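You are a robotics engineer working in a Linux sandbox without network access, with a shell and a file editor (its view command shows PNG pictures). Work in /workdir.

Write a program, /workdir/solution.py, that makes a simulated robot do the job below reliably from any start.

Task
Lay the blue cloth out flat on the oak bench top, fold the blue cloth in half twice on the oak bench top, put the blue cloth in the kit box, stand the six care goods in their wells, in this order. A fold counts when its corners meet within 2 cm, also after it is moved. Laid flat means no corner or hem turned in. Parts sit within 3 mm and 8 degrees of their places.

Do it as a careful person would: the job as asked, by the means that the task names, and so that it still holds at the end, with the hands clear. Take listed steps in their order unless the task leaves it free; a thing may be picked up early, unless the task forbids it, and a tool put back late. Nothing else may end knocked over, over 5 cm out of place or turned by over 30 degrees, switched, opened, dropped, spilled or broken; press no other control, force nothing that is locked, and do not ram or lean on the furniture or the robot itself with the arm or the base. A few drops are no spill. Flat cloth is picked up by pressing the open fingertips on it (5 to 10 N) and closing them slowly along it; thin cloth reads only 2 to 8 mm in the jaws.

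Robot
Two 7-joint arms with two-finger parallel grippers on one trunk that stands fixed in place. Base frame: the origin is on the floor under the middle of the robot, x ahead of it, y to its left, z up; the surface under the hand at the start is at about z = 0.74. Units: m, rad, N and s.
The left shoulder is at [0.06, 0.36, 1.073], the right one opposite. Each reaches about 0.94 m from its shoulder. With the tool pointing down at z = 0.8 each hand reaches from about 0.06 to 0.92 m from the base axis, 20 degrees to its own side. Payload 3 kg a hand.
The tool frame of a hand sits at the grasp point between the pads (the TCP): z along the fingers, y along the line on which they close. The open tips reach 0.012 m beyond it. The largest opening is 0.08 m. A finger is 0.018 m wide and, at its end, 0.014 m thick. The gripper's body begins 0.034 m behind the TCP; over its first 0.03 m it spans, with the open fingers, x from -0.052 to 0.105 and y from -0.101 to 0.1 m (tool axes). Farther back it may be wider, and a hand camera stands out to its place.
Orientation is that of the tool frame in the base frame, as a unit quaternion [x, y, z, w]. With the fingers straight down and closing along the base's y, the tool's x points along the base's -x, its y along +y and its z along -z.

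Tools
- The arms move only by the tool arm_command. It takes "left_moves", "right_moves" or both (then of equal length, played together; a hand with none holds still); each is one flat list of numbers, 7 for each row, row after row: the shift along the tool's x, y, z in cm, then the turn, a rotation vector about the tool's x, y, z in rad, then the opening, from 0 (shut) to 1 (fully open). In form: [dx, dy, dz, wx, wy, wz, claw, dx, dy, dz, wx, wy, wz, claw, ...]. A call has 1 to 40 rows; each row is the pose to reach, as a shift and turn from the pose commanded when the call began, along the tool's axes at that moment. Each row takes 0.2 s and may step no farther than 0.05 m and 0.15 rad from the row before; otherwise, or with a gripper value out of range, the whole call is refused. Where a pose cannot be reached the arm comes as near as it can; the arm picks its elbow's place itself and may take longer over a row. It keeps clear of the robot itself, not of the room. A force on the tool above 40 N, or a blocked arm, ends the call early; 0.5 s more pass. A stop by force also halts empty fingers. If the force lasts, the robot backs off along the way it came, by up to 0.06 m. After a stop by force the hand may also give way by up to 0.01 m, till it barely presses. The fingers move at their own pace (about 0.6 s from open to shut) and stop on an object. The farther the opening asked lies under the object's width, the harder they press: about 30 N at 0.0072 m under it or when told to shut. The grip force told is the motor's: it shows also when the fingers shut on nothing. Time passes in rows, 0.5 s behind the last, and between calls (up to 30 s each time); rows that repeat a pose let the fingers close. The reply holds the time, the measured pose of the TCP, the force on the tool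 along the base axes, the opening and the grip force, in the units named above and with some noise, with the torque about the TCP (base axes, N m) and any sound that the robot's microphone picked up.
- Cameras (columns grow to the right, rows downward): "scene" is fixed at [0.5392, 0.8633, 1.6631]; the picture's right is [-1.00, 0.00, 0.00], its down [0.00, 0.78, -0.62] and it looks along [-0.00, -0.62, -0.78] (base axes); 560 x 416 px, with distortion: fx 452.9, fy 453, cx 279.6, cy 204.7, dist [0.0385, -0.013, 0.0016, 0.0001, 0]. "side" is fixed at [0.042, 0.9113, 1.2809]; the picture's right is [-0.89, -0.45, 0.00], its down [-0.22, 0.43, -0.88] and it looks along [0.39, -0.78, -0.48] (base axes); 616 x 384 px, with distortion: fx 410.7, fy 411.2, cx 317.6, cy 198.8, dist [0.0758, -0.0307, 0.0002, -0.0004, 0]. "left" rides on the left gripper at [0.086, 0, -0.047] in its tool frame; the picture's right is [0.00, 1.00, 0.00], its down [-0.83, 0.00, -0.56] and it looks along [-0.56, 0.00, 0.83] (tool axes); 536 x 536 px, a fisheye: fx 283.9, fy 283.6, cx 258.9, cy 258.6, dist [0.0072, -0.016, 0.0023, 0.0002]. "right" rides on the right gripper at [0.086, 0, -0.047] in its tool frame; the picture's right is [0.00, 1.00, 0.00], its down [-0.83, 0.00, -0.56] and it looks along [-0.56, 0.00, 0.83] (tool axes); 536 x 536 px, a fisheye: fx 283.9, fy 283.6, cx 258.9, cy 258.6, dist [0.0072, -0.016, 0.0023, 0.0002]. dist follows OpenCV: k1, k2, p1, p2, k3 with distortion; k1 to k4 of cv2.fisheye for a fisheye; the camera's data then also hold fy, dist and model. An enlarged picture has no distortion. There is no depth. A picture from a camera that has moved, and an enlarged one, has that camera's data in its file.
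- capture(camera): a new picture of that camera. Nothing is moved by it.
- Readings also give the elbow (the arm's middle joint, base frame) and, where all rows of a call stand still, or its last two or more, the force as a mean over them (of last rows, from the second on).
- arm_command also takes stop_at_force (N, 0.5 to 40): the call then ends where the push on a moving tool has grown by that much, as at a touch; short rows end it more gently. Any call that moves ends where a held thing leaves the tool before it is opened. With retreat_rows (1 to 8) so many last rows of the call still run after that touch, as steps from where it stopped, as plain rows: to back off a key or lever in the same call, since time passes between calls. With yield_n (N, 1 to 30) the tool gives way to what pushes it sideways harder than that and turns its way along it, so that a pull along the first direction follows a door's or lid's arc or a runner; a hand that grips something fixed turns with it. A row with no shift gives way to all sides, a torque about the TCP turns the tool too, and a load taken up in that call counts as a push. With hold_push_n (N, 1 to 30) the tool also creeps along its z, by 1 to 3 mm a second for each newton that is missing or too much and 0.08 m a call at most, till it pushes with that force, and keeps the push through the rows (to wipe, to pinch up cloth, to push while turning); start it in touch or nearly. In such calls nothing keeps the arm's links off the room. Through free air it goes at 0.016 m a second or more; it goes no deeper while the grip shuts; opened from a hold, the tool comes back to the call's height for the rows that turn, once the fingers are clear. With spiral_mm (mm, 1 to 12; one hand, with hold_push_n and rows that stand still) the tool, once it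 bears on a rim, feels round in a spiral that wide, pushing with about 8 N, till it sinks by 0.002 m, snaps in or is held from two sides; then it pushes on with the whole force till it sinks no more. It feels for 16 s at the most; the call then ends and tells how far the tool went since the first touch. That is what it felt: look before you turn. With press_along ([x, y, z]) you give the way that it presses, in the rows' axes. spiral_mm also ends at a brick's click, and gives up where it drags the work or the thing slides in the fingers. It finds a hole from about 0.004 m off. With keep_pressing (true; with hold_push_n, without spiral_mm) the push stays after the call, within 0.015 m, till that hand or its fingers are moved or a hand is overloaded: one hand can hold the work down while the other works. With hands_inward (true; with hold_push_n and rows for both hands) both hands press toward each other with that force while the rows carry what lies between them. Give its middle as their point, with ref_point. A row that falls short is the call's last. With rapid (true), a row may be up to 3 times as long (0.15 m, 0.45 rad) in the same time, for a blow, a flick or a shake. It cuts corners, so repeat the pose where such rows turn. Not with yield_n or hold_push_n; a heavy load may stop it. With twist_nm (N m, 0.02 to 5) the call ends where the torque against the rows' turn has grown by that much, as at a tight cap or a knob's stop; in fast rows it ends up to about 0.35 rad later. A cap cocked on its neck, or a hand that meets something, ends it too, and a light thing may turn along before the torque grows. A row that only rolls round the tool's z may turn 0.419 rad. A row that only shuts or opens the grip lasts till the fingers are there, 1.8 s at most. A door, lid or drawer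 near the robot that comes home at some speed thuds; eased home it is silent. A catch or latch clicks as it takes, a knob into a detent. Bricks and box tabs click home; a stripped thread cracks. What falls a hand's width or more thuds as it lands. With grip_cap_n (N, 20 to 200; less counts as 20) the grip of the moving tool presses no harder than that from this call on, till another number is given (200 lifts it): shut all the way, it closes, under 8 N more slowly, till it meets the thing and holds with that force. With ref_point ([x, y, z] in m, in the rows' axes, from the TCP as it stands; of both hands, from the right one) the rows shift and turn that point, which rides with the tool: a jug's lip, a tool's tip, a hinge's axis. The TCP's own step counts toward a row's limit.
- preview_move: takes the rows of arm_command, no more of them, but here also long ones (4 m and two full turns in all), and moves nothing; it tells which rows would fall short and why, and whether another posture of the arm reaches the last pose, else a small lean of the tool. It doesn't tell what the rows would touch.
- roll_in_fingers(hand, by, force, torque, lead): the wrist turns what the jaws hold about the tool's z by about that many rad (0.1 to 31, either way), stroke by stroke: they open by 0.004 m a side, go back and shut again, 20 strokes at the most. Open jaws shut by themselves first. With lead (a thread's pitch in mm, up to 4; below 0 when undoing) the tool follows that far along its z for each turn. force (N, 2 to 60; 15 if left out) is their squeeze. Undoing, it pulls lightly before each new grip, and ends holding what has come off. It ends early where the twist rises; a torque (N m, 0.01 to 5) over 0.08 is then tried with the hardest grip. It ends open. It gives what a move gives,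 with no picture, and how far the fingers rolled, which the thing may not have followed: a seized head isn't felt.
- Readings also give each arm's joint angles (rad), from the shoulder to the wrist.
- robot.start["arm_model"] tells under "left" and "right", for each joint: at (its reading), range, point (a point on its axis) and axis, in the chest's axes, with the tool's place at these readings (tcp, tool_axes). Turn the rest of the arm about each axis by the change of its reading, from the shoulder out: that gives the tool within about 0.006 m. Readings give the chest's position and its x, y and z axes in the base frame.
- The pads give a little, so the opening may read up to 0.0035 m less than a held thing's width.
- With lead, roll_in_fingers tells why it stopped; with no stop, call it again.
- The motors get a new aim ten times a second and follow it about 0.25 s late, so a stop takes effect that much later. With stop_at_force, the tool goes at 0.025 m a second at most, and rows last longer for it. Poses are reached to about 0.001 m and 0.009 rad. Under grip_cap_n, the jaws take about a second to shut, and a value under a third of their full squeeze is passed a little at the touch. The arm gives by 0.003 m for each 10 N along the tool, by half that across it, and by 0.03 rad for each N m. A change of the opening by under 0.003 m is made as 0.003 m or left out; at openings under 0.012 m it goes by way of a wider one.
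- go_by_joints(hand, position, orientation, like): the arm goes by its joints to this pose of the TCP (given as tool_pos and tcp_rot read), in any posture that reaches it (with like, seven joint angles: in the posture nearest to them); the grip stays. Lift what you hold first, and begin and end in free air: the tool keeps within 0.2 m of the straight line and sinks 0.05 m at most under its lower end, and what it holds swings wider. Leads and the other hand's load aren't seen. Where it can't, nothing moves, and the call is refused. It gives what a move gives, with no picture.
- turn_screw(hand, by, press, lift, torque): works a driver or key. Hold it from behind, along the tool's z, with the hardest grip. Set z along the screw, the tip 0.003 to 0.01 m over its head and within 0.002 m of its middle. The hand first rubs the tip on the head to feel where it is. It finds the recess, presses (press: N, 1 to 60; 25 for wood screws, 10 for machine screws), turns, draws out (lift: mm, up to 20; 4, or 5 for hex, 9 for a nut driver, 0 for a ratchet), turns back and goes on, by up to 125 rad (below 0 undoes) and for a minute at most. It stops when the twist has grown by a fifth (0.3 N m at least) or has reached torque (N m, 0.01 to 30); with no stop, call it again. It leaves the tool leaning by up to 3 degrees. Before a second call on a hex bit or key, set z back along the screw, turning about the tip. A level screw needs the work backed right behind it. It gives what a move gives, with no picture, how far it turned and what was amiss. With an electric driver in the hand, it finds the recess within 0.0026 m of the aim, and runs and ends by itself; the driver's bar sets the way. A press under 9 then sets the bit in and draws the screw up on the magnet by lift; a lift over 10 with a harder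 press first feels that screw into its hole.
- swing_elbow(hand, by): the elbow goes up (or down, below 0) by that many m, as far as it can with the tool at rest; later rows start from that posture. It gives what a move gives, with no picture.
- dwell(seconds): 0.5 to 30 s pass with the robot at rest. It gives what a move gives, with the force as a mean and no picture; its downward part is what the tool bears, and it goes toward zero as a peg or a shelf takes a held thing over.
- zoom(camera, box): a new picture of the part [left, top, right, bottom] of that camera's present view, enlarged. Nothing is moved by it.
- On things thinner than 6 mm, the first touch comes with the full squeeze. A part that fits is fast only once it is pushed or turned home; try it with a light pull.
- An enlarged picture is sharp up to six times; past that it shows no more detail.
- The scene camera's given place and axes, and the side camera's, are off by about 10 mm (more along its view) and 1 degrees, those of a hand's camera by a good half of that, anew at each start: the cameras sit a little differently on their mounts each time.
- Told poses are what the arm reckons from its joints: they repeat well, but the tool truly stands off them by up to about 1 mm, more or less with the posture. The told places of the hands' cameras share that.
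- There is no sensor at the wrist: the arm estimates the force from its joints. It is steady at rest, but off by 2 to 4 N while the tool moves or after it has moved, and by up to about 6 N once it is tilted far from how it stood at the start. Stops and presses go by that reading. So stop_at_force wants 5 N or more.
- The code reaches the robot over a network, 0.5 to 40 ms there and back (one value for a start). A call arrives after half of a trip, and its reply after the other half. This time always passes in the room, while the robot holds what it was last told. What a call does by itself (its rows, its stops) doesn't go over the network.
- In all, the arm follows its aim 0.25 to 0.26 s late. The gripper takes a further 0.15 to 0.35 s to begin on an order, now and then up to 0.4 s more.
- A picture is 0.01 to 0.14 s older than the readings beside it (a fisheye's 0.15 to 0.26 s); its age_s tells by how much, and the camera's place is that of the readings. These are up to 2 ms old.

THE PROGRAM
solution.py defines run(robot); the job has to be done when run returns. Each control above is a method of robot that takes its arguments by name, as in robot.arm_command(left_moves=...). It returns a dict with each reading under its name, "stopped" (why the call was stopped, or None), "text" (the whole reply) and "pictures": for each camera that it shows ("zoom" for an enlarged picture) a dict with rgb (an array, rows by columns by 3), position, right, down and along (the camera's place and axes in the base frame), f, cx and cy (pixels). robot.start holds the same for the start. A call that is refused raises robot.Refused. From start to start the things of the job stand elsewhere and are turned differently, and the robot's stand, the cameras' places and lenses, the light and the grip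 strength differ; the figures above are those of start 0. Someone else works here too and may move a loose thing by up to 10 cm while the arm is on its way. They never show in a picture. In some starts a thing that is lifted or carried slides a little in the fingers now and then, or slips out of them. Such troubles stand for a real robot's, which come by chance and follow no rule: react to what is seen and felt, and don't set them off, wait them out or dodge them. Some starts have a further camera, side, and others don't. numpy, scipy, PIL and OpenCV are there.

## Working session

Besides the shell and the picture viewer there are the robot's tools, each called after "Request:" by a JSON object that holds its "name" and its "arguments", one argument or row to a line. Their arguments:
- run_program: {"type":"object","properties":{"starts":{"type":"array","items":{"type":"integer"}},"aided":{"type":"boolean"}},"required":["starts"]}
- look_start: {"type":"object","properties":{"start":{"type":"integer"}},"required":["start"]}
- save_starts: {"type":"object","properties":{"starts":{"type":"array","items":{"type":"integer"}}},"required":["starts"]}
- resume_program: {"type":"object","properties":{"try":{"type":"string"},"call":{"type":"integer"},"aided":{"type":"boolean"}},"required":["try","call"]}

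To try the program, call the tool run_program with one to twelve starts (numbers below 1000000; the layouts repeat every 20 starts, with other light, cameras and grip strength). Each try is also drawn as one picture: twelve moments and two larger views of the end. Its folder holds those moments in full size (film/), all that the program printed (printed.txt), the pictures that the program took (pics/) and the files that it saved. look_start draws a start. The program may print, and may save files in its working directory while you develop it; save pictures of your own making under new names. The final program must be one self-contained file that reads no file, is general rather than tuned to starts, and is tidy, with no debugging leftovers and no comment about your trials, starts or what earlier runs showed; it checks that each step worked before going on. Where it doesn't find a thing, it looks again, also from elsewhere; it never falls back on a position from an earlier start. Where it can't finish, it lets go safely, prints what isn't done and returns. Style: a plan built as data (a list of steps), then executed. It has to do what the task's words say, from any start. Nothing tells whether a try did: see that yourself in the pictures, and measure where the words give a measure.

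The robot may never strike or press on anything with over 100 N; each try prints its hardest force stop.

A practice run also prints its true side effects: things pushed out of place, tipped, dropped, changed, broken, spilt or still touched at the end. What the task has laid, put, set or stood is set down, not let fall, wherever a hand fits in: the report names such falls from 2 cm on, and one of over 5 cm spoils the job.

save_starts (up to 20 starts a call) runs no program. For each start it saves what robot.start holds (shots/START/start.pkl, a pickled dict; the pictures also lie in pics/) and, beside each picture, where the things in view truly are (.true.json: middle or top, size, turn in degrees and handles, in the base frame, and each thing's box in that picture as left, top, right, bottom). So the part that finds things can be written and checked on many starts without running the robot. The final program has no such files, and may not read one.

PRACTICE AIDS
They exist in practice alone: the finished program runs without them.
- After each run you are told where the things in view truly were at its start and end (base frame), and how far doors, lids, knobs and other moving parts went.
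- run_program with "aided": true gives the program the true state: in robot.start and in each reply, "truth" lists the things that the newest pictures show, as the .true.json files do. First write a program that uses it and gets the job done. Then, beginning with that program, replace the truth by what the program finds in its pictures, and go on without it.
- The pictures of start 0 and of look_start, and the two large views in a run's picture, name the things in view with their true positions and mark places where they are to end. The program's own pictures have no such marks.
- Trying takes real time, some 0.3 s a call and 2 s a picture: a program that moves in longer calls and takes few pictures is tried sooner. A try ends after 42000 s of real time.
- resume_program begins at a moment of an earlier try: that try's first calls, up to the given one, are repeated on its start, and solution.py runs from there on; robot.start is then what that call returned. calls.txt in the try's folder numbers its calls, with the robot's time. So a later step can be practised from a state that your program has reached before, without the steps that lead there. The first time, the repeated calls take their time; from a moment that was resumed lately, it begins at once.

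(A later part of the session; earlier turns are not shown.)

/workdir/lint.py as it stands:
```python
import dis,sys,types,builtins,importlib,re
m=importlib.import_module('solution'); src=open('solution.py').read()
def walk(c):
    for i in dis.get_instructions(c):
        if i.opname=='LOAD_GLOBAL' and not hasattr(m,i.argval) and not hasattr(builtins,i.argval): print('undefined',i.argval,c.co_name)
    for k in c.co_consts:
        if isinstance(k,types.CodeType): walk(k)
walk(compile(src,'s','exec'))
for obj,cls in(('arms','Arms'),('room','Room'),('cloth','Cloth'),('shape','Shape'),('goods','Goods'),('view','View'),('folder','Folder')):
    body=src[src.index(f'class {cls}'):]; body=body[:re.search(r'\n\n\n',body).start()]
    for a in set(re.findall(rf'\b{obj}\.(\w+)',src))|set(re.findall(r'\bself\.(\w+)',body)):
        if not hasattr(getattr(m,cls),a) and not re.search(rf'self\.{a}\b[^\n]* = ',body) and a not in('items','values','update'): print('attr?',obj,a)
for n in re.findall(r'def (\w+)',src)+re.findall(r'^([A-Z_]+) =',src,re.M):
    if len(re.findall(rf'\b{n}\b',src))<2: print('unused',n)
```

```bash
cd /workdir; ls; wc -l src/*.py dev/*.py; cat build.sh
```

```text
build.sh
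cam.py
dev
g_cloth_before_two.py
kin.py
lg.sh
lint.py
m1.txt
m2.txt
mock.py
mock2.py
mounts6.pkl
odd.sh
off.py
pics
queue.txt
r.sh
rs.sh
runs
sh2.py
sheet.py
shots
solution.py
src
src_037
src_053
src_060
src_065
src_old
start0
sumrun.sh
sumstarts.py
t1.py
t10.py
t11.py
t12.py
t13.py
t14.py
t15.py
t16.py
t17.py
t18.py
t19.py
t2.py
t20.py
t21.py
t22.py
t23.py
t24.py
t25.py
t26.py
t27.py
t28.py
t29.py
t3.py
t30.py
t31.py
t32.py
t33.py
t34.py
t35.py
t36.py
t37.py
t38.py
t39.py
t39b.py
t4.py
t40.py
t41.py
t42.py
t43.py
t44.py
t45.py
t46.py
t47.py
t48.py
t49.py
t5.py
t50.py
t51.py
t52.py
t53.py
t54.py
t55.py
t56.py
t57.py
t58.py
t59.py
t6.py
t60.py
t61.py
t62.py
t7.py
t8.py
t9.py
v
   391 src/a_core.py
    63 src/b_bench.py
   220 src/c_find.py
   127 src/d_shape.py
   191 src/e_room.py
   331 src/f_goods.py
   464 src/g_cloth.py
    59 src/h_plan.py
    45 dev/cyc.py
    19 dev/e1.py
     7 dev/e10.py
    16 dev/e11.py
    52 dev/e12.py
    16 dev/e2.py
    64 dev/e3.py
    42 dev/e4.py
    18 dev/e5.py
    22 dev/e6.py
    43 dev/e7.py
    25 dev/e8.py
    68 dev/e9.py
    76 dev/fold.py
    72 dev/full.py
    19 dev/goods_test.py
    41 dev/hooks.py
    38 dev/k.py
   120 dev/lib.py
    22 dev/res.py
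    25 dev/w.py
     9 dev/x.py
    20 dev/x_gather.py
    22 dev/y.py
    13 dev/z.py
  2760 total
#!/bin/sh
cd /workdir; F=""; for n in "$@"; do F="$F dev/$n.py"; done; cat src/[a-y]*.py dev/hooks.py $F > solution.py; python3 lint.py
```

```bash
cd /workdir; cat src/g_cloth.py
```

```text
# ---------------------------------------------------------------- handling the cloth

# heights of the fingertips over the bench: short of the cloth, just clear of one layer, bearing on it
HOVER, SKIM, PRESS = 0.006, 0.0032, 0.001
PINCH_GAP = 0.044
SWINGS = (0, -0.4, 0.4, -0.8, 0.8)
STILL = np.zeros(2)


class Cloth:
    """Looks at the cloth, pinches it and lets it go."""

    def __init__(self, arms, room):
        self.arms, self.room = arms, room
        self.shape = None
        self.shunned = []           # hands and places at which a pinch has just failed

    def outline_in(self, view, grain=0.001):
        room = self.room
        low, high = room.edges[[0, 2]] + 0.003, room.edges[[1, 3]] - 0.003
        plan = view.plan(low, high, BENCH_Z + 0.002, grain)
        blue = ((warmth(plan) < -0.02) & (plan[..., 1] > plan[..., 0])).astype(np.uint8)
        box = room.bay + turned([(-0.11, -0.11), (-0.11, 0.11), (0.22, 0.11), (0.22, -0.11)], room.box_heading())
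        in_box = cv2.fillConvexPoly(np.zeros_like(blue), np.int32((box - low)[:, ::-1] / grain), 1)
        blue &= (in_box == 0) | (plan[..., 1] > 1.28 * plan[..., 0] + 3)
        found = outlines(cv2.morphologyEx(blue, cv2.MORPH_OPEN, np.ones((3, 3))), low, grain)
        outline, area = max(found, key=lambda f: f[1], default=(None, 0.0))
        return Shape(outline) if area > 0.004 else None

    def aside(self, hand):
        """Where a hand waits while the other one works on the cloth."""
        return Pose(0.58, self.room.work[1] + 0.44 * SIDE[hand], 0.96, -SIDE[hand] * np.pi / 2)

    def see(self, around=None):
        """Finds the cloth's outline from above; looks from elsewhere if it is not under the camera."""
        work = self.room.work
        if around is None:
            around = work if self.shape else work + [0, 0.15]
        for shift in ((0, 0), (0, 0.25), (0, -0.25), (0.15, 0.1), (-0.1, 0.1)):
            above = {h: view_pose(h, around - [0, 0.02 * SIDE[h]], -SIDE[h] * np.pi / 2, 0.38, 0.45) for h in HANDS}
            hand, other = sorted(HANDS, key=lambda h: norm(camera_place(above[h])[:2] - around) + 0.015 * SIDE[h])
            self.shape = self.outline_in(self.arms.look_from(hand, {other: self.aside(other), hand: above[hand]}))
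            if self.shape and norm(self.shape.middle - around) < 0.13:
                return self.shape
            around = self.shape.middle if self.shape else work + shift
        raise Trouble("the cloth is not to be seen")

    def pinch_poses(self, hand, xy, ridge, gap, swings=(0,)):
        """Poses that pinch up a ridge of about this heading at xy, the plainest first, with their cost."""
        middle, options = middle_yaw(hand, xy), []
        cramped = 4 * max(0.42 - norm(xy - SHOULDER[hand][:2]), 0.0)
        shunned = any(h == hand and norm(xy - place) < 0.01 for h, place in self.shunned)
        for flip, swing, pitch in product((0, np.pi), swings, (0, -0.15, 0.15, -0.3, 0.3, 0.45)):
            pose = over_bench(pitched(xy, 0, wrap(ridge + flip + swing, middle), pitch, gap), HOVER)
            if in_reach(hand, pose) and self.room.clearance(pose) > 0.004 and not shunned:
                options.append((cramped + 0.5 * abs(swing) + abs(pitch) + 0.03 * abs(pose.yaw - middle), pose))
        return sorted(options)

    def pinch_one(self, hand, *spot):
        options = self.pinch_poses(hand, *spot)
        if not options:
            raise Trouble(f"the {hand} hand cannot reach the cloth")
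        return {hand: options[0][1]}

    def pinch_pair(self, spots, swings=(0,), turn=0.0):
        """The cost of poses for both hands that leave room between the arms, and the poses (None if there are none)."""
        options = [[(cost, pose, arm_balls(hand, pose)) for cost, pose in self.pinch_poses(hand, *spot, swings)
                    if abs(pose.yaw + turn - middle_yaw(hand, self.room.work + [0, 0.12 * SIDE[hand]])) < 2.3]
                   for hand, spot in zip(HANDS, spots)]
        for left, right in sorted(product(*options), key=lambda pair: pair[0][0] + pair[1][0]):
            if room_between(left[2], right[2]) > 0.029:
                return left[0] + right[0], dict(left=left[1], right=right[1])
        return np.inf, None

    def come_down(self, poses, level=PRESS):
        """Brings the fingertips down to this level, two hands from outside; an idle hand steps aside."""
        if not poses:
            raise Trouble("the hands cannot both reach the cloth")
        arms = self.arms
        self.shunned += [(h, xy_of(p)) for h, p in poses.items()]
        ways = {h: arms.route(h, self.aside(h)) for h in HANDS}
        for hand, pose in poses.items():
            outside, above = (within_reach(hand, shifted(pose, by, 0.09)) for by in (apart(poses, hand), (0, 0)))
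            ways[hand] = arms.route(hand, outside._replace(z=CLEAR_Z)) + [above, over_bench(pose, 0.018)]
        arms.go(ways)
        self.settle(poses, np.linspace(level + 0.006, level, 5))

    def settle(self, poses, levels):
        """Lowers the fingertips level by level: a press that begins in free air, or fast, would bounce."""
        self.arms.move({h: [over_bench(p, level) for level in levels] for h, p in poses.items()})

    def rub(self, slides, gap, rows, force, lead=2, rest=2):
        """Presses on the cloth while each hand slides that far and its fingers go to this gap."""
        poses = {h: self.arms.pose(h) for h in slides}
        self.arms.move({h: [shifted(p, slides[h] * k)._replace(gap=p.gap + (gap - p.gap) * k) for k in np.linspace(0, 1, rows)]
                        for h, p in poses.items()}, lead=lead, rest=rest, hold_push_n=force)

    def pinch(self, poses, drifts=None, force=7, level=PRESS):
        """Presses the open fingertips on the cloth and shuts them slowly, drifting so that no hem is strained."""
        self.come_down(poses, level)
        self.rub(drifts or dict.fromkeys(poses, STILL), 0.0, 9, force, rest=6)
        self.lift(poses, 0.03)
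        self.check_hold(poses)

    def gather(self, poses):
        """Pinches up two plies: from wide open, and pressing so firmly that the lower one comes along."""
        self.come_down(poses)
        self.rub(dict.fromkeys(poses, STILL), 0.0, 11, 20, lead=6, rest=6)
        self.lift(poses, 0.016, step=0.006, rest=1)
        self.check_hold(poses)

    def lift(self, hands, height, **options):
        self.arms.move({h: [shifted(self.arms.pose(h), (0, 0), height)] for h in hands}, **options)

    def check_hold(self, hands):
        if min(map(self.arms.gap, hands)) < 0.0007:
            raise Trouble("the cloth is not in the fingers")
        self.shunned = []

    def press_and_slide(self, slides, gap):
        """Irons the cloth under the hands while they slide and their fingers open; then takes them off it."""
        self.settle({h: self.arms.pose(h) for h in slides}, (SKIM, 0.002, PRESS))
        self.rub(slides, gap, 6, 6)
        self.ease_off(slides, 0.0035)

    def ease_off(self, hands, height):
        """Takes the push away slowly, or the cloth would snap back."""
        self.lift(hands, height, step=height / 6)
        self.rise(hands)

    def rise(self, hands):
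        poses = {h: self.arms.pose(h) for h in hands}
        self.arms.go({h: [within_reach(h, shifted(p, by, dz)) for by, dz in (((0, 0), 0.07), (apart(poses, h), 0.10))]
                      for h, p in poses.items()}, step=0.025)
        self.shunned = []

    def carry(self, poses, stations, width=None):
        """The ways of one hand, or of two as a pair, through stations (middle, height over the bench, turn so far)."""
        ways = {hand: [] for hand in poses}
        for (middle, height, turn), (hand, pose) in product(stations, poses.items()):
            offset = xy_of(pose) - middle_of(poses)
            xy = middle + turned(offset * width / 2 / norm(offset) if width else offset, turn)
            moved = Pose(*xy, BENCH_Z + height, pose.yaw + turn, *turned(pose[4:6], turn), 0.0)
            ways[hand].append(within_reach(hand, moved))
        return ways

    def let_go(self):
        """Lowers the cloth if it hangs from a hand, opens the fingers and takes the hands away."""
        arms = self.arms
        holding = [h for h in HANDS if arms.asked_gap[h] == 0 and arms.gap(h) > 0.0007]
        if holding:
            arms.move({h: [within_reach(h, arms.pose(h)._replace(z=min(arms.pose(h).z, BENCH_Z + 0.05)))] for h in holding})
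            arms.set_gap(holding, 0.04)
        arms.part_hands()


def over_bench(pose, level):
    """The pose at the height that leaves its fingertips this far over the bench."""
    lean = norm(np.array(pose[4:6]))
    return pose._replace(z=BENCH_Z + level + TIP * np.cos(lean) + 0.009 * np.sin(lean))


def middle_of(poses):
    return np.mean([xy_of(pose) for pose in poses.values()], axis=0)


def apart(poses, hand):
    """A step away from the other hand, if there is one: the longer, the closer they are."""
    offset = xy_of(poses[hand]) - middle_of(poses)
    return (len(poses) - 1) * np.clip(0.15 - norm(offset), 0.02, 0.09) * unit(heading(offset))


# ---------------------------------------------------------------- spreading the cloth

GIVE_UP = 3000                  # s on the robot's clock, after which the cloth is not laid out anew


class Spreader:
    """Works on the cloth until it lies flat."""

    def __init__(self, cloth):
        self.cloth, self.arms, self.room = cloth, cloth.arms, cloth.room
        self.begin()

    def begin(self):
        self.held = []              # the places at which the cloth was last let go
        self.over = False           # whether it was turned over then, which leaves the held hem turned in
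        self.ironed = []            # the directions in which it was ironed since
        self.skimmed = []           # the turned-in tips that were skimmed since
        self.largest = 0.0          # the share of its area that has shown at best
        self.stalls = 0             # how often in a row that has not grown

    def spread(self):
        self.begin()
        while self.arms.clock() < GIVE_UP:
            try:
                shape = self.cloth.see()
                if len(self.ironed) >= 2 and shape.is_flat(0.011 + 0.001 * len(self.ironed)):
                    return
                if ends := self.next_stroke(shape):
                    self.stroke(ends)
                else:
                    self.rehang(shape)
            except Trouble as trouble:
                print("while spreading the cloth:", trouble)
                self.cloth.let_go()
        raise Trouble("the cloth does not lie flat")

    def next_stroke(self, shape):
        """The two opposite tips to stroke next, or None if stroking will not help."""
        def may_yield(tip):
            return tip.short > BLUNT and all(tip.short < old.short - 0.004 or norm(tip.xy - old.xy) > 0.07
                                             for old in self.skimmed)

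        def urge(ends):
            across = ends[0].xy - ends[1].xy
            times = sum(abs(across @ way) > 0.25 for way in self.ironed)
            return (times == 0) - norm(across) - 0.008 * times

        if not shape.lies_open():
            return None
        diagonals = [shape.tips()[first::2] for first in (0, 1)]
        if shape.flaps():
            return next((ends for ends in diagonals if any(map(may_yield, ends))), None)
        if shape.is_nearly_square() and norm(shape.sides[0]) > CLOTH_SIDE - 0.012 and not self.over and len(self.ironed) < 4:
            return max(diagonals, key=urge)
        return None

    def stroke(self, ends):
        """Skims two opposite tips outward. If neither is turned in, it irons them and draws their diagonal straight."""
        cloth = self.cloth
        flaps = [tip for tip in ends if tip.short > BLUNT]
        tips = dict(zip(HANDS, sorted(ends, key=lambda tip: -tip.xy[1])))
        across = tips["left"].xy - tips["right"].xy
        outward = {h: SIDE[h] * across / norm(across) for h in HANDS}
        depth = {h: max(0.055, 2 * tip.short + 0.022) for h, tip in tips.items()}
        self.skimmed += flaps
        self.ironed += [] if flaps else [outward["left"]]
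        poses = cloth.pinch_pair([(tips[h].xy - depth[h] * outward[h], heading(across), 0.0) for h in HANDS], SWINGS)[1]
        cloth.come_down(poses, SKIM)
        beyond = 0.012 if flaps else -0.014
        self.arms.move({h: [over_bench(shifted(p, (depth[h] + beyond) * outward[h]), SKIM)] for h, p in poses.items()},
                       step=0.008)
        if flaps:
            cloth.rise(poses)
        else:
            slack = np.clip(CLOTH_SIDE * np.sqrt(2) - 0.002 - norm(across), 0.002, 0.08)
            cloth.press_and_slide({h: slack / 2 * outward[h] for h in HANDS}, 0.0)

    def rehang(self, shape):
        """Hangs the cloth by two corners and lays it down; the other way up if a hanging corner stayed turned under."""
        self.stalls = 0 if shape.share > self.largest + 0.04 else self.stalls + 1
        self.largest, self.ironed, self.skimmed = max(self.largest, shape.share), [], []
        tucks = [tip.xy for tip in shape.flaps() if self.held and norm(tip.xy - self.held).min() > 0.15]
        over = bool(tucks) and not self.over
        if over:
            avoid, dislike = tucks, 1.5
        else:
            avoid, dislike = self.held, 3.0 if self.over else 0.9 * (shape.share > 0.56)
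        stuck = self.stalls >= (4 if shape.share < 0.7 else 9)
        poses = not stuck and self.best_pair(shape, avoid, dislike, deep=shape.share < 0.65 and self.stalls % 2)
        if poses:
            self.stretch_and_lay(shape, poses, over)
            self.held, self.over = [xy_of(self.arms.pose(hand)) for hand in HANDS], over
        else:
            self.begin()
            self.tow(shape, aloft=stuck)

    def best_pair(self, shape, avoid, dislike, deep):
        """The poses for the two vertices most worth holding, or None. One place to avoid costs `dislike`, two far more."""
        def merit_of(a, b):
            avoided = sum(any(norm(vertex.xy - xy) < 0.08 for xy in avoid) for vertex in (a, b))
            return pair_merit(shape, a, b) - dislike * avoided - 3 * (avoided == 2)

        pairs = [(merit_of(a, b), a, b) for a, b in permutations(shape.vertices, 2)
                 if norm(a.xy - b.xy) > 0.13 and abs(wrap(heading(a.xy - b.xy) - np.pi / 2)) < 1.62]
        best = (max((pair[0] for pair in pairs), default=0) - 1.5 - (dislike + 0.5) * len(avoid), None)
        for merit, a, b in sorted(pairs, key=lambda pair: -pair[0]):
            if merit < best[0]:
                break
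            spots = [spot_at(a, deep), spot_at(b, deep)]
            turn = wrap(np.pi / 2 - heading(spots[0][0] - spots[1][0]))
            cost, poses = self.cloth.pinch_pair(spots, SWINGS, turn)
            best = max(best, (merit - 0.8 * cost - 0.25 * abs(turn), poses), key=lambda option: option[0])
        return best[1]

    def tow(self, shape, aloft):
        """Drags the cloth to the work square; from the box's side, or if it is there already, it goes through the air."""
        cloth, work = self.cloth, self.room.work
        way = work - shape.middle
        hand = "right" if way[1] > 0.12 else "left"
        aloft = aloft or hand == "right" or norm(way) < 0.05
        ahead = shape.points[np.argmax((shape.points - shape.middle) @ way
                                       - 3 * np.abs(cross(shape.points - shape.middle, way)))]
        xy = shape.middle + (0.6 if aloft or shape.share > 0.4 else 0.1) * (ahead - shape.middle)
        poses = cloth.pinch_one(hand, xy, heading(way), 0.05, (0, -0.5, 0.5, -1.0, 1.0))
        cloth.pinch(poses)
        if aloft:
            stations = [(xy, 0.30, 0), (work + [0.13, 0], 0.28, 0), (work - [0.11, 0], 0.03, 0)]
        else:
            stations = [(xy + way, 0.045, 0), (xy + way, 0.03, 0)]
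        self.arms.go(cloth.carry(poses, stations), within=0.04)
        self.arms.set_gap([hand], 0.05)

    def stretch_and_lay(self, shape, poses, over):
        """Hangs the cloth from both hands, draws it taut and lays it down behind them, the other way up if `over`."""
        arms, cloth = self.arms, self.cloth
        across = xy_of(poses["left"]) - xy_of(poses["right"])
        turn = wrap(np.pi / 2 - heading(across))
        way = np.array([np.sign(cross(across, shape.middle - middle_of(poses))) * (-1 if over else 1), 0])
        give = {h: SIDE[h] * PINCH_GAP / 2 * abs(cross(unit(p.yaw), across)) / norm(across) for h, p in poses.items()}
        cloth.pinch(poses, {h: -give[h] * across / norm(across) * (norm(across) > 0.2) for h in HANDS})
        middle, end = middle_of(poses), self.room.work + way * (CLOTH_SIDE / 2 - 0.03)
        start = np.minimum(end - 0.33 * way + [0, 0.02], 0.80)
        arms.go(cloth.carry(poses, [(middle + (start - middle) * k ** 2, 0.10 + 0.21 * k ** 0.5, turn * k)
                                    for k in np.linspace(0.1, 1, 5)], arms.span()), within=0.04)
        arms.move(cloth.carry(poses, [(start, 0.31, turn)], 0.35), step=0.005, stop_at_force=6)
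        width = arms.span() - 0.005
        end[1] += max(0.0, width - 0.245) * 0.7
        slope = ((0, 0.29), (0.35, 0.235), (0.92, 0.035), (1, 0.03 if over else TIP + HOVER))
        arms.go(cloth.carry(poses, [(start + (end - start) * k, height, turn) for k, height in slope], width), step=0.035)
        if over:
            arms.set_gap(HANDS, PINCH_GAP)
            cloth.rise(HANDS)
        else:
            cloth.press_and_slide({h: 0.015 * way + [0, give[h]] for h in HANDS}, PINCH_GAP)


def spot_at(vertex, deep):
    """Where to pinch a vertex of the outline, the heading of the ridge, and the opening. A deep pinch takes one layer."""
    inset = 0.055 if deep else np.clip(0.027 / np.tan(vertex.angle / 2), 0.02, 0.035)
    return vertex.xy + inset * unit(vertex.inward), vertex.inward, PINCH_GAP


# ---------------------------------------------------------------- folding the cloth and putting it away

SLANT = 0.5                     # of the first fold, so that both arms find room side by side for the second one
BOX_ENTRY = 0.11                # from the middle of the compartment
SCOOP_GAP = 0.038
SCOOP_DEPTH = 0.026             # of the finger that stands on the pack, from the pack's edge
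SCOOP_LEAN = 0.12               # brings the other finger down to the bench

# how a hanging fold is laid down: where the hands end, the way they go there and how far, and the height they start at
Lay = namedtuple("Lay", "end way sweep height")


def stations_of(lay, poses):
    turn = wrap(heading(lay.way) + np.pi / 2 - heading(xy_of(poses["left"]) - xy_of(poses["right"])), 0, np.pi)
    slope = ((lay.sweep, 0.17), (lay.sweep, lay.height), (0.13, 0.105), (0.015, 0.03), (0.0, 0.021))
    return [(lay.end - before * lay.way, height, turn) for before, height in slope]


def scoop_spot(shape, facing):
    """Where open fingers stand astride the pack's edge that faces this way, and that edge's own outward direction."""
    a, b = sorted((corner.xy for corner in shape.corners), key=lambda xy: xy @ facing)[2:]
    middle, way = (a + b) / 2, unit(wrap(heading(a - b) + np.pi / 2, heading(facing), np.pi))
    edge = shape.points[np.abs(cross(shape.points - middle, way)) < 0.01]
    return middle + way * (((edge - middle) @ way).max() - SCOOP_DEPTH + SCOOP_GAP / 2), way


class Folder:
    """Folds the flat cloth twice and draws it into the box."""

    def __init__(self, cloth):
        self.cloth, self.arms, self.room = cloth, cloth.arms, cloth.room

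    def strain(self, lay, poses):
        """How far the hands would have to lean to reach, plus a high price for too little room or bench."""
        ways = self.cloth.carry(poses, stations_of(lay, poses)[::2])
        lean = max(norm(p[4:6] - turned(poses[h][4:6], p.yaw - poses[h].yaw)) + 5 * (not in_reach(h, p))
                   for h in HANDS for p in ways[h])
        between = min(room_between(*map(arm_balls, HANDS, pair)) for pair in zip(ways["left"], ways["right"]))
        around = min(self.room.clearance(ways[h][-1]) for h in HANDS)
        on_bench = min(p.x for h in HANDS for p in ways[h]) - self.room.edges[0]
        return lean + 30 * max(0.029 - between, 0) + 100 * max(0.004 - around, 0) + 30 * max(0.025 - on_bench, 0)

    def easiest(self, options, poses):
        """Of these pairs of a price and a lay, the lay for which price and strain are least."""
        best = (np.inf, None)
        for price, lay in sorted(options, key=lambda option: option[0]):
            if price < best[0]:
                best = min(best, (price + self.strain(lay, poses), lay), key=lambda option: option[0])
        return best[1]

    def hang_and_lay(self, lay, poses, width=None):
        """Lifts the cloth by a fold until both halves hang, and lays them down together, the fold leading."""
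        arms, cloth = self.arms, self.cloth
        start, *slope = stations_of(lay, poses)
        arms.go(cloth.carry(poses, [(middle_of(poses), 0.17, 0), start], width), step=0.025, rest=2)
        cloth.check_hold(poses)
        arms.go(cloth.carry(poses, slope, width), step=0.025)

    def fold_first(self):
        """Pinches the middle line near both hems and lays the halves down towards the robot."""
        arms, cloth, room = self.arms, self.cloth, self.room
        centre, lines = cloth.shape.middle_lines()
        line = max(lines, key=lambda line: abs(line[1]))
        line = line * np.sign(line[1]) * (1 - PINCH_GAP / norm(line))
        poses = cloth.pinch_pair([(centre + SIDE[h] * line / 2, heading(line), PINCH_GAP) for h in HANDS])[1]
        cloth.pinch(poses)
        end = np.array([max(room.edges[0] + 0.085, 0.43), max(room.bay[1] + 0.25, 0.02)])
        lay = self.easiest([(3 * aside + 5 * (0.26 - sweep), Lay(end + [0, aside], -unit(SLANT), sweep, 0.15))
                            for aside, sweep in product((0, 0.02, 0.05), (0.26, 0.22))], poses)
        self.hang_and_lay(lay, poses)
        arms.set_gap(poses, 0.03)
        arms.go({h: [within_reach(h, shifted(arms.pose(h), lay.way * 0.03, 0.02))] for h in poses}, step=0.02)
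        cloth.rise(poses)
        if not cloth.see(lay.end - 0.07 * lay.way).is_oblong(CLOTH_SIDE / 2, CLOTH_SIDE, 0.012):
            raise Trouble("the halves do not lie on each other")

    def fold_second(self):
        """Gathers both plies on the oblong's middle line, and lays its halves down beside the box, the fold towards it."""
        arms, cloth, into = self.arms, self.cloth, self.room.box_heading()
        centre, lines = cloth.shape.middle_lines()
        ridge = wrap(heading(min(lines, key=norm)), SLANT, np.pi)
        poses = {h: over_bench(pitched(centre + 0.05 * SIDE[h] * unit(ridge), 0, wrap(yaw, middle_yaw(h, centre)), 0.4), HOVER)
                 for h, yaw in zip(HANDS, (ridge + np.pi, ridge))}
        entry = self.room.bay - BOX_ENTRY * unit(into)
        lay = self.easiest([(bend + 0.3 * gap + 5 * (0.26 - sweep),
                             Lay(entry - gap * unit(into + bend / 2), unit(into + bend), sweep, 0.16))
                            for bend, gap, sweep in product(np.arange(0, 1, 0.1), (0.07, 0.12, 0.18, 0.25), (0.26, 0.22))], poses)
        cloth.gather(poses)
        self.hang_and_lay(lay, {h: arms.pose(h) for h in HANDS}, arms.span() + 0.002)
        arms.set_gap(poses, 0.02)
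        cloth.rise(poses)
        if not cloth.see(lay.end - 0.06 * lay.way).is_pack(0.0085 + self.leeway()):
            raise Trouble("the quarters do not lie on each other")

    def leeway(self):
        """The checks ask for less once there is little time left to begin anew."""
        return np.interp(self.arms.clock(), (GIVE_UP - 900, GIVE_UP - 300), (0.0, 0.004))

    def stow(self):
        """Scoops up the pack's fold with the right hand and draws the pack over the rim into the box."""
        arms, cloth, room = self.arms, self.cloth, self.room
        room.look_at_box()
        into = unit(room.box_heading())
        xy, way = scoop_spot(cloth.shape, into)
        turn = wrap(heading(into) - heading(way))
        stations = [(xy + 0.015 * way, 0.055, 0)] + [
            (room.bay + into * along, height, turn)
            for along, height in ((-BOX_ENTRY, 0.067), (-0.02, 0.067), (0.045, 0.028), (0.062, 0.023))]
        options = [(min(room.goods_clearance(p) for p in cloth.carry({"right": pose}, stations)["right"]), cost, pose)
                   for cost, pose in cloth.pinch_poses("right", xy, heading(way) + np.pi / 2, SCOOP_GAP)]
        if not options:
            raise Trouble("the right hand cannot reach the pack")
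        poses = {"right": min(options, key=lambda option: option[1] - 50 * min(option[0], 0.015))[2]}
        cloth.pinch({"right": leant(poses["right"], -SCOOP_LEAN * way)}, {"right": -way * SCOOP_GAP / 2},
                    force=6, level=PRESS + 0.004)
        arms.go(cloth.carry(poses, stations), step=0.02)
        arms.set_gap(poses, 0.024)
        cloth.rise(poses)
        room.look_at_box()
        self.check_stowed()

    def check_stowed(self, within=0.013):
        room = self.room
        shape = self.cloth.see(room.bay)
        if np.abs(turned(shape.points - room.bay, -room.box_heading())).max() > BAY_SIDE / 2:
            raise Trouble("the cloth is not inside the box")
        if not shape.is_pack(within + self.leeway()):
            raise Trouble("the cloth has not stayed folded")
```

```bash
cd /workdir; cat src/a_core.py
```

```text
"""Spread a cloth, fold it twice, put it in the kit box and stand six care goods in their wells."""
from collections import Counter, namedtuple
from contextlib import suppress
from functools import partial
from itertools import chain, permutations, product

import cv2
import numpy as np
from scipy.optimize import least_squares, minimize
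from scipy.spatial.transform import Rotation

HANDS = ("left", "right")
SHOULDER = {"left": np.array([0.06, 0.36, 1.073]), "right": np.array([0.06, -0.36, 1.073])}
SIDE = {"left": 1, "right": -1}
UPPER_ARM, FOREARM = 0.3266, 0.3928
ELBOW_KINKS = (0.2554, 0.2116)  # how far these two stand off the arm's line when the joints read 0
BENCH_Z = 0.74
TIP = 0.012                     # the fingertips reach this far beyond the TCP
FULL_GAP = 0.08
CLEAR_Z = 0.90                  # a TCP this high passes over everything on the bench
CAMERA_ON_TOOL = np.array([0.086, 0.0, -0.047])

# yaw: the way the hand's camera faces; lean: the way the fingers point (rad); gap: jaw opening
Pose = namedtuple("Pose", "x y z yaw lean_x lean_y gap", defaults=(0.0, 0.0, 0.0, FULL_GAP))


class Trouble(Exception):
    """A motion or a step did not come out as planned."""


# ---------------------------------------------------------------- geometry

def unit(angle):
    return np.array([np.cos(angle), np.sin(angle)])


def heading(v):
    return float(np.arctan2(v[1], v[0]))


def norm(v):
    return np.linalg.norm(v, axis=-1)


def wrap(angle, centre=0.0, period=2 * np.pi):
    return (angle - centre + period / 2) % period - period / 2 + centre


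def turned(v, angle):
    return np.asarray(v) @ np.array([unit(angle), unit(angle + np.pi / 2)])


def at_height(xy, z):
    xy = np.asarray(xy, float)
    return np.concatenate([xy, np.broadcast_to(z, xy.shape[:-1])[..., None]], -1)


def xy_of(pose):
    return np.array(pose[:2])


def shifted(pose, by, dz=0.0):
    return pose._replace(x=pose.x + by[0], y=pose.y + by[1], z=pose.z + dz)


def leant(pose, by):
    return pose._replace(lean_x=pose.lean_x + by[0], lean_y=pose.lean_y + by[1])


def rotation_of(pose):
    return (Rotation.from_rotvec([pose.lean_y, -pose.lean_x, 0])
            * Rotation.from_euler("z", pose.yaw) * Rotation.from_quat([0, 1, 0, 0]))


def middle_yaw(hand, xy):
    """The yaw at which the last joint is in the middle of its range."""
    return heading(np.asarray(xy) - SHOULDER[hand][:2]) - SIDE[hand] * np.pi / 4


def wrist_of(hand, pose):
    """From the shoulder to the wrist, with the elbow up."""
    along = rotation_of(pose).apply([0, 0, 1])
    flange = np.array(pose[:3]) - 0.21 * along - SHOULDER[hand]
    outward = at_height(unit(heading(flange)), 0.0)
    outward -= along * (outward @ along)
    return flange - 0.088 * outward / norm(outward)


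def posture(hand, pose):
    """The joint angles for a pose, with the elbow over the line from the shoulder to the hand; rough if it leans aside."""
    def angle(a, b, opposite):
        return np.arccos(np.clip((a * a + b * b - opposite ** 2) / (2 * a * b), -1, 1))

    wrist, outward = wrist_of(hand, pose), heading(xy_of(pose) - SHOULDER[hand][:2])
    shoulder = np.arctan2(wrist[:2] @ unit(outward), wrist[2]) - angle(UPPER_ARM, norm(wrist), FOREARM) - ELBOW_KINKS[0]
    elbow = np.pi - angle(UPPER_ARM, FOREARM, norm(wrist)) + sum(ELBOW_KINKS)
    return [-SIDE[hand] * outward, shoulder, 0, elbow, 0, np.pi - shoulder - elbow - unit(outward) @ pose[4:6],
            SIDE[hand] * (pose.yaw - outward)]


def in_reach(hand, pose):
    return (0.222 < norm(wrist_of(hand, pose)) < 0.70 and abs(pose.yaw - middle_yaw(hand, pose[:2])) < 2.65
            and posture(hand, pose)[5] > -0.55)


def within_reach(hand, pose):
    """The pose, leant towards or away from the shoulder as little as it takes to reach it."""
    outward = unit(heading(xy_of(pose) - SHOULDER[hand][:2]))
    options = (leant(pose, lean * outward) for lean in sorted(np.arange(-0.7, 0.9, 0.05), key=abs))
    return next((option for option in options if 0.235 < norm(wrist_of(hand, option)) < 0.69), pose)


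def arm_balls(hand, pose):
    """Balls that cover a hand and its forearm, as rows of x, y, z and radius."""
    on_tool = np.array([(0, y, -0.065, 0.04) for y in np.linspace(-0.07, 0.07, 5)]
                       + [(x, 0, -0.055, 0.027) for x in (-0.028, 0.05, 0.085)]
                       + [(0, 0, z, 0.055) for z in (-0.13, -0.17, -0.21, -0.25)])
    wrist = wrist_of(hand, pose)
    sag = np.sqrt(max(0.365 ** 2 - norm(wrist / 2) ** 2, 0.0))
    forearm = SHOULDER[hand] + np.linspace(wrist, 0.45 * wrist + [0, 0, sag], 8)
    return np.vstack([np.c_[rotation_of(pose).apply(on_tool[:, :3]) + pose[:3], on_tool[:, 3]],
                      at_height(forearm, 0.098)])


def room_between(a, b):
    """The least room between two sets of balls."""
    return (norm(a[:, None, :3] - b[:, :3]) - a[:, 3:] - b[:, 3]).min()


def pitched(xy, z, yaw, pitch, gap=FULL_GAP):
    """A pose whose fingers lean about the line on which they close; above 0 away from the camera."""
    return Pose(*xy, z, yaw, *(pitch * unit(yaw)), gap)


def pitch_of(pose):
    return float(unit(pose.yaw) @ pose[4:6])


def hand_points(pose):
    """Points over the underside of a hand: fingers, body and camera."""
    fingers = [(x, side * (pose.gap / 2 + t * thick), z) for x in (-0.009, 0.009) for side in (-1, 1)
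               for t in (0, 0.5, 1) for z, thick in ((TIP, 0.014), (-0.008, 0.014), (-0.022, 0.026))]
    body = list(product(np.linspace(-0.033, 0.033, 5), np.linspace(-0.103, 0.103, 14), [-0.034]))
    stalks = list(product([-0.052, 0.066, 0.085, 0.105], [-0.025, 0, 0.025], [-0.034]))
    wrist = [(*(0.06 * unit(a)), -0.12) for a in np.arange(8) * np.pi / 4]
    return rotation_of(pose).apply(fingers + body + stalks + wrist) + pose[:3]


def clearance(pose, posts, walls):
    """The least room between a hand and the walls or upright posts (rows of x, y, radius, top)."""
    points = hand_points(pose)
    room = np.maximum(norm(points[:, None, :2] - posts[:, :2]) - posts[:, 2], points[:, 2:] - posts[:, 3])
    return min(room.min(initial=1.0), walls[0] - points[:, 0].max(), points[:, 1].min() - walls[1],
               points[:, 2].min(where=np.arange(len(points)) >= 36, initial=1.0) - BENCH_Z)


def camera_place(pose):
    return rotation_of(pose).apply(CAMERA_ON_TOOL) + pose[:3]


def view_pose(hand, xy, yaw, height, lean=0.3):
    """The pose that puts the hand's camera at this height as nearly over xy as it gets, looking nearly straight down."""
    x, y, z = at_height(xy, BENCH_Z + height) - camera_place(pitched((0, 0), 0, yaw, -lean))
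    pose = pitched((x, y), z, yaw, -lean)
    outward = unit(heading(xy_of(pose) - SHOULDER[hand][:2]))
    nearby = (shifted(pose, by * outward) for by in sorted(np.arange(-0.7, 0.3, 0.01), key=abs))
    return next((near for near in nearby if 0.25 < norm(wrist_of(hand, near)) < 0.67), pose)


# ---------------------------------------------------------------- cameras

OAK = np.array([190.0, 155.0, 110.0])


def balanced(rgb):
    """The picture, smoothed a little and scaled so that the bench top has its usual colour."""
    image = cv2.GaussianBlur(np.asarray(rgb, np.float32), (0, 0), 0.7)
    r, g, b = np.moveaxis(image, -1, 0)
    oak = (r > 50) & (r > g) & (g > 1.08 * b) & (r > 1.25 * b)
    gain = OAK / np.median(image[oak], axis=0) if oak.sum() > 500 else 1.0
    return (image * gain).astype(np.float32)


def warmth(colour):
    """About 0.26 on oak, near 0 on grey things, below 0 on blue ones."""
    return (colour[..., 0] - colour[..., 2]) / (colour[..., 0] + colour[..., 2] + 10)


def largest_blob(mask):
    _, labels, stats, _ = cv2.connectedComponentsWithStats(mask.astype(np.uint8))
    return labels == 1 + np.argmax(stats[1:, cv2.CC_STAT_AREA]) if len(stats) > 1 else labels > 0


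def outlines(mask, low, grain):
    """The outer outlines of a plan's mask, as places, with their areas."""
    found = cv2.findContours(mask.astype(np.uint8), cv2.RETR_EXTERNAL, cv2.CHAIN_APPROX_NONE)[0]
    return [(c[:, 0, ::-1] * grain + low, cv2.contourArea(c) * grain ** 2) for c in found]


class View:
    """A picture of a hand's fisheye camera, with the means to go between pixels and places."""

    def __init__(self, picture, mount=np.zeros(6)):
        self.picture = picture
        self.colour = balanced(picture["rgb"])
        self.hsv = cv2.cvtColor(self.colour, cv2.COLOR_RGB2HSV)
        self.focal = np.array([picture["f"], picture.get("fy", picture["f"])])
        self.centre = np.array([picture["cx"], picture["cy"]])
        self.lens = np.r_[picture["dist"][::-1], 1.0]
        self.remount(mount)

    def remount(self, mount):
        """Corrects the told camera place by a shift and a turn, both in the camera's axes."""
        told = np.array([self.picture[k] for k in ("right", "down", "along")], float).T
        self.origin = np.array(self.picture["position"], float) + told @ mount[:3]
        self.axes = told @ Rotation.from_rotvec(mount[3:]).as_matrix()

    def pixels(self, points):
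        d = (np.asarray(points, float) - self.origin) @ self.axes
        r = np.maximum(norm(d[..., :2]), 1e-9)
        angle = np.minimum(np.arctan2(r, d[..., 2]), 1.5)
        bent = angle * np.polyval(self.lens, angle ** 2)
        return self.centre + self.focal * d[..., :2] * (bent / r)[..., None]

    def rays(self, pixels):
        d = (np.asarray(pixels, float) - self.centre) / self.focal
        bent = np.maximum(norm(d), 1e-9)
        angle = bent
        for _ in range(5):
            angle = bent / np.polyval(self.lens, angle ** 2)
        return at_height(d * (np.sin(angle) / bent)[..., None], np.cos(angle)) @ self.axes.T

    def places(self, pixels, z):
        """Where the rays of these pixels meet the level plane at height z."""
        rays = self.rays(pixels)
        return self.origin[:2] + rays[..., :2] * (z - self.origin[2]) / np.minimum(rays[..., 2:], -1e-3)

    def sample(self, image, points):
        """The values of an image-sized array at a two-dimensional array of points."""
        uv = self.pixels(points).astype(np.float32)
        return cv2.remap(image, uv[..., 0], uv[..., 1], cv2.INTER_LINEAR)

    def plan(self, low, high, z, grain):
        """The level plane at height z seen from above: cell [i, j] lies at low + grain * (i, j)."""
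        grid = np.meshgrid(*(np.arange(a, b, grain) for a, b in zip(low, high)), indexing="ij")
        return self.sample(self.colour, at_height(np.stack(grid, -1), z))


# ---------------------------------------------------------------- arms

class Arms:
    """Moves the hands through poses given in the base frame and keeps the latest readings."""

    def __init__(self, robot):
        self.robot = robot
        self.readings = dict(robot.start)
        self.asked_gap = {h: FULL_GAP if self.gap(h) > FULL_GAP / 2 else 0.0 for h in HANDS}
        self.mount = {h: np.zeros(6) for h in HANDS}
        self.walls = (np.inf, -np.inf)          # x of the wall ahead, y of the wall on the right

    def call(self, control, **arguments):
        try:
            reply = getattr(self.robot, control)(**arguments)
        except self.robot.Refused as refusal:
            raise Trouble(f"{control} was refused: {refusal}")
        self.readings.update(reply)
        return reply

    def clock(self):
        return float(self.readings["clock"])

    def gap(self, hand):
        return float(self.readings[hand + "_opening"])

    def force(self, hand):
        return np.array(self.readings[hand + "_force"], float)

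    def pose(self, hand):
        position = self.readings[hand + "_tool_pos"]
        rotation = Rotation.from_quat(self.readings[hand + "_tcp_rot"])
        along = rotation.apply([0, 0, 1])
        lean = unit(heading(along)) * np.arctan2(norm(along[:2]), -along[2])
        upright = Rotation.from_rotvec([-lean[1], lean[0], 0]) * rotation
        yaw = wrap(heading(upright.apply([-1, 0, 0])), middle_yaw(hand, position[:2]))
        return Pose(*position, yaw, *lean, self.asked_gap[hand])

    def span(self):
        return norm(xy_of(self.pose("left")) - xy_of(self.pose("right")))

    def look(self, hand):
        return View(self.call("capture", camera=hand)["pictures"][hand], self.mount[hand])

    def rows(self, hand, poses):
        now = self.pose(hand)
        back = rotation_of(now).inv()
        return [round(float(v), 5) for p in poses
                for v in (*back.apply(np.subtract(p[:3], now[:3])) * 100,
                          *(back * rotation_of(p)).as_rotvec(), np.clip(p.gap / FULL_GAP, 0, 1))]

    def move(self, ways, step=0.045, lead=0, rest=0, **options):
        """Takes each hand through its list of poses, together. Returns why it stopped, or None."""
        last = {h: self.pose(h) for h in ways}
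        paths = {h: [last[h]] * lead for h in ways}
        for i in range(max(map(len, ways.values()))):
            goal = {h: way[min(i, len(way) - 1)] for h, way in ways.items()}
            change = {h: np.subtract(goal[h], last[h]) for h in ways}
            count = int(np.ceil(max(max(norm(c[:3]) / step, norm(c[3:6]) / 0.13) for c in change.values())))
            if count == 0 and (i == 0 or any(c[6] for c in change.values())):
                count = 1
            for h in ways:
                paths[h] += [Pose(*(last[h] + change[h] * (k + 1) / count))._replace(gap=goal[h].gap)
                             for k in range(count)]
            last = goal
        paths = {h: path + path[-1:] * rest for h, path in paths.items()}
        rows = 40 if all(np.ptp([p.yaw for p in path]) < 2.6 for path in paths.values()) else 20
        for i in range(0, max(map(len, paths.values())), rows):
            part = {h: path[i:i + rows] for h, path in paths.items()}
            reply = self.call("arm_command", **{h + "_moves": self.rows(h, part[h]) for h in ways}, **options)
            self.asked_gap.update({h: part[h][-1].gap for h in ways})
            if reply["stopped"]:
                return reply["stopped"]
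        return None

    def go(self, ways, within=0.015, **options):
        """Like move, but the hands have to arrive."""
        stopped = self.move(ways, **options)
        if stopped:
            raise Trouble(f"stopped on the way: {stopped}")
        for hand, way in ways.items():
            miss = np.subtract(self.pose(hand), way[-1])
            if norm(miss[:3]) > within or norm(miss[3:6]) > 10 * within:
                raise Trouble(f"the {hand} hand fell short")

    def route(self, hand, goal):
        """Up, off the walls, round the shoulder rather than past it, and down to the goal."""
        def inside(pose):
            return pose._replace(x=min(pose.x, self.walls[0] - 0.14), y=max(pose.y, self.walls[1] + 0.14))

        start, end = (p._replace(z=max(p.z, CLEAR_Z)) for p in (self.pose(hand), goal))
        half = Pose(*np.add(inside(start), inside(end)) / 2)._replace(gap=goal.gap)
        out = [xy_of(p) - SHOULDER[hand][:2] for p in (half, start, end)]
        detour = max(0.0, min(0.36, (norm(out[1]) + norm(out[2])) / 2) - norm(out[0]))
        return [start, inside(start), shifted(half, unit(heading(out[0])) * detour), inside(end), end, goal]

    def travel(self, goals, **options):
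        self.go({h: self.route(h, goal) for h, goal in goals.items()}, **options)

    def reach(self, goal, **options):
        """Takes the right hand there. Beside the wall it turns first, by its joints: turning on the way swings the elbow out."""
        start, inside = self.route("right", goal)[:2]
        turn = goal.yaw - middle_yaw("right", goal[:2]) - inside.yaw + middle_yaw("right", inside[:2])
        if self.has_strayed("right") or abs(turn) > 0.6 and self.walls[1] > SHOULDER["right"][1] - 0.3:
            inside = inside._replace(z=max(inside.z, CLEAR_Z + 0.04))
            self.go({"right": [start, inside]}, **options)
            self.by_joints("right", inside._replace(yaw=inside.yaw + turn))
        self.travel({"right": goal}, **options)

    def has_strayed(self, hand):
        """Whether the elbow is off to one side."""
        return abs(self.readings[hand + "_joint angles"][2]) > 0.45

    def by_joints(self, hand, pose):
        with suppress(Trouble):
            self.call("go_by_joints", hand=hand, position=[float(v) for v in pose[:3]],
                      orientation=rotation_of(pose).as_quat().tolist(), like=[float(v) for v in posture(hand, pose)])

    def look_from(self, hand, poses):
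        """A picture of this hand's camera, once the hands are at about these poses, high over the bench."""
        self.travel(poses, within=0.06, rest=1)
        view = self.look(hand)
        for moved in filter(self.has_strayed, poses):
            self.by_joints(moved, self.pose(moved))
        return view

    def park_left(self):
        if norm(np.subtract(self.pose("left"), parked("left"))[:4]) > 0.05:
            self.travel({"left": parked("left")}, within=0.06)

    def part_hands(self):
        """Moves the hands up and away from each other, as far as they will go."""
        across = unit(heading(xy_of(self.pose("left")) - xy_of(self.pose("right")))) + [0, 1]
        for hand in HANDS * 2:
            self.move({hand: [shifted(self.pose(hand), 0.02 * SIDE[hand] * across, 0.03)]})

    def set_gap(self, hands, gap, **options):
        self.move({h: [self.pose(h)._replace(gap=gap)] for h in hands}, **options)


def parked(hand):
    return Pose(0.56, 0.38 * SIDE[hand], 1.02)
```

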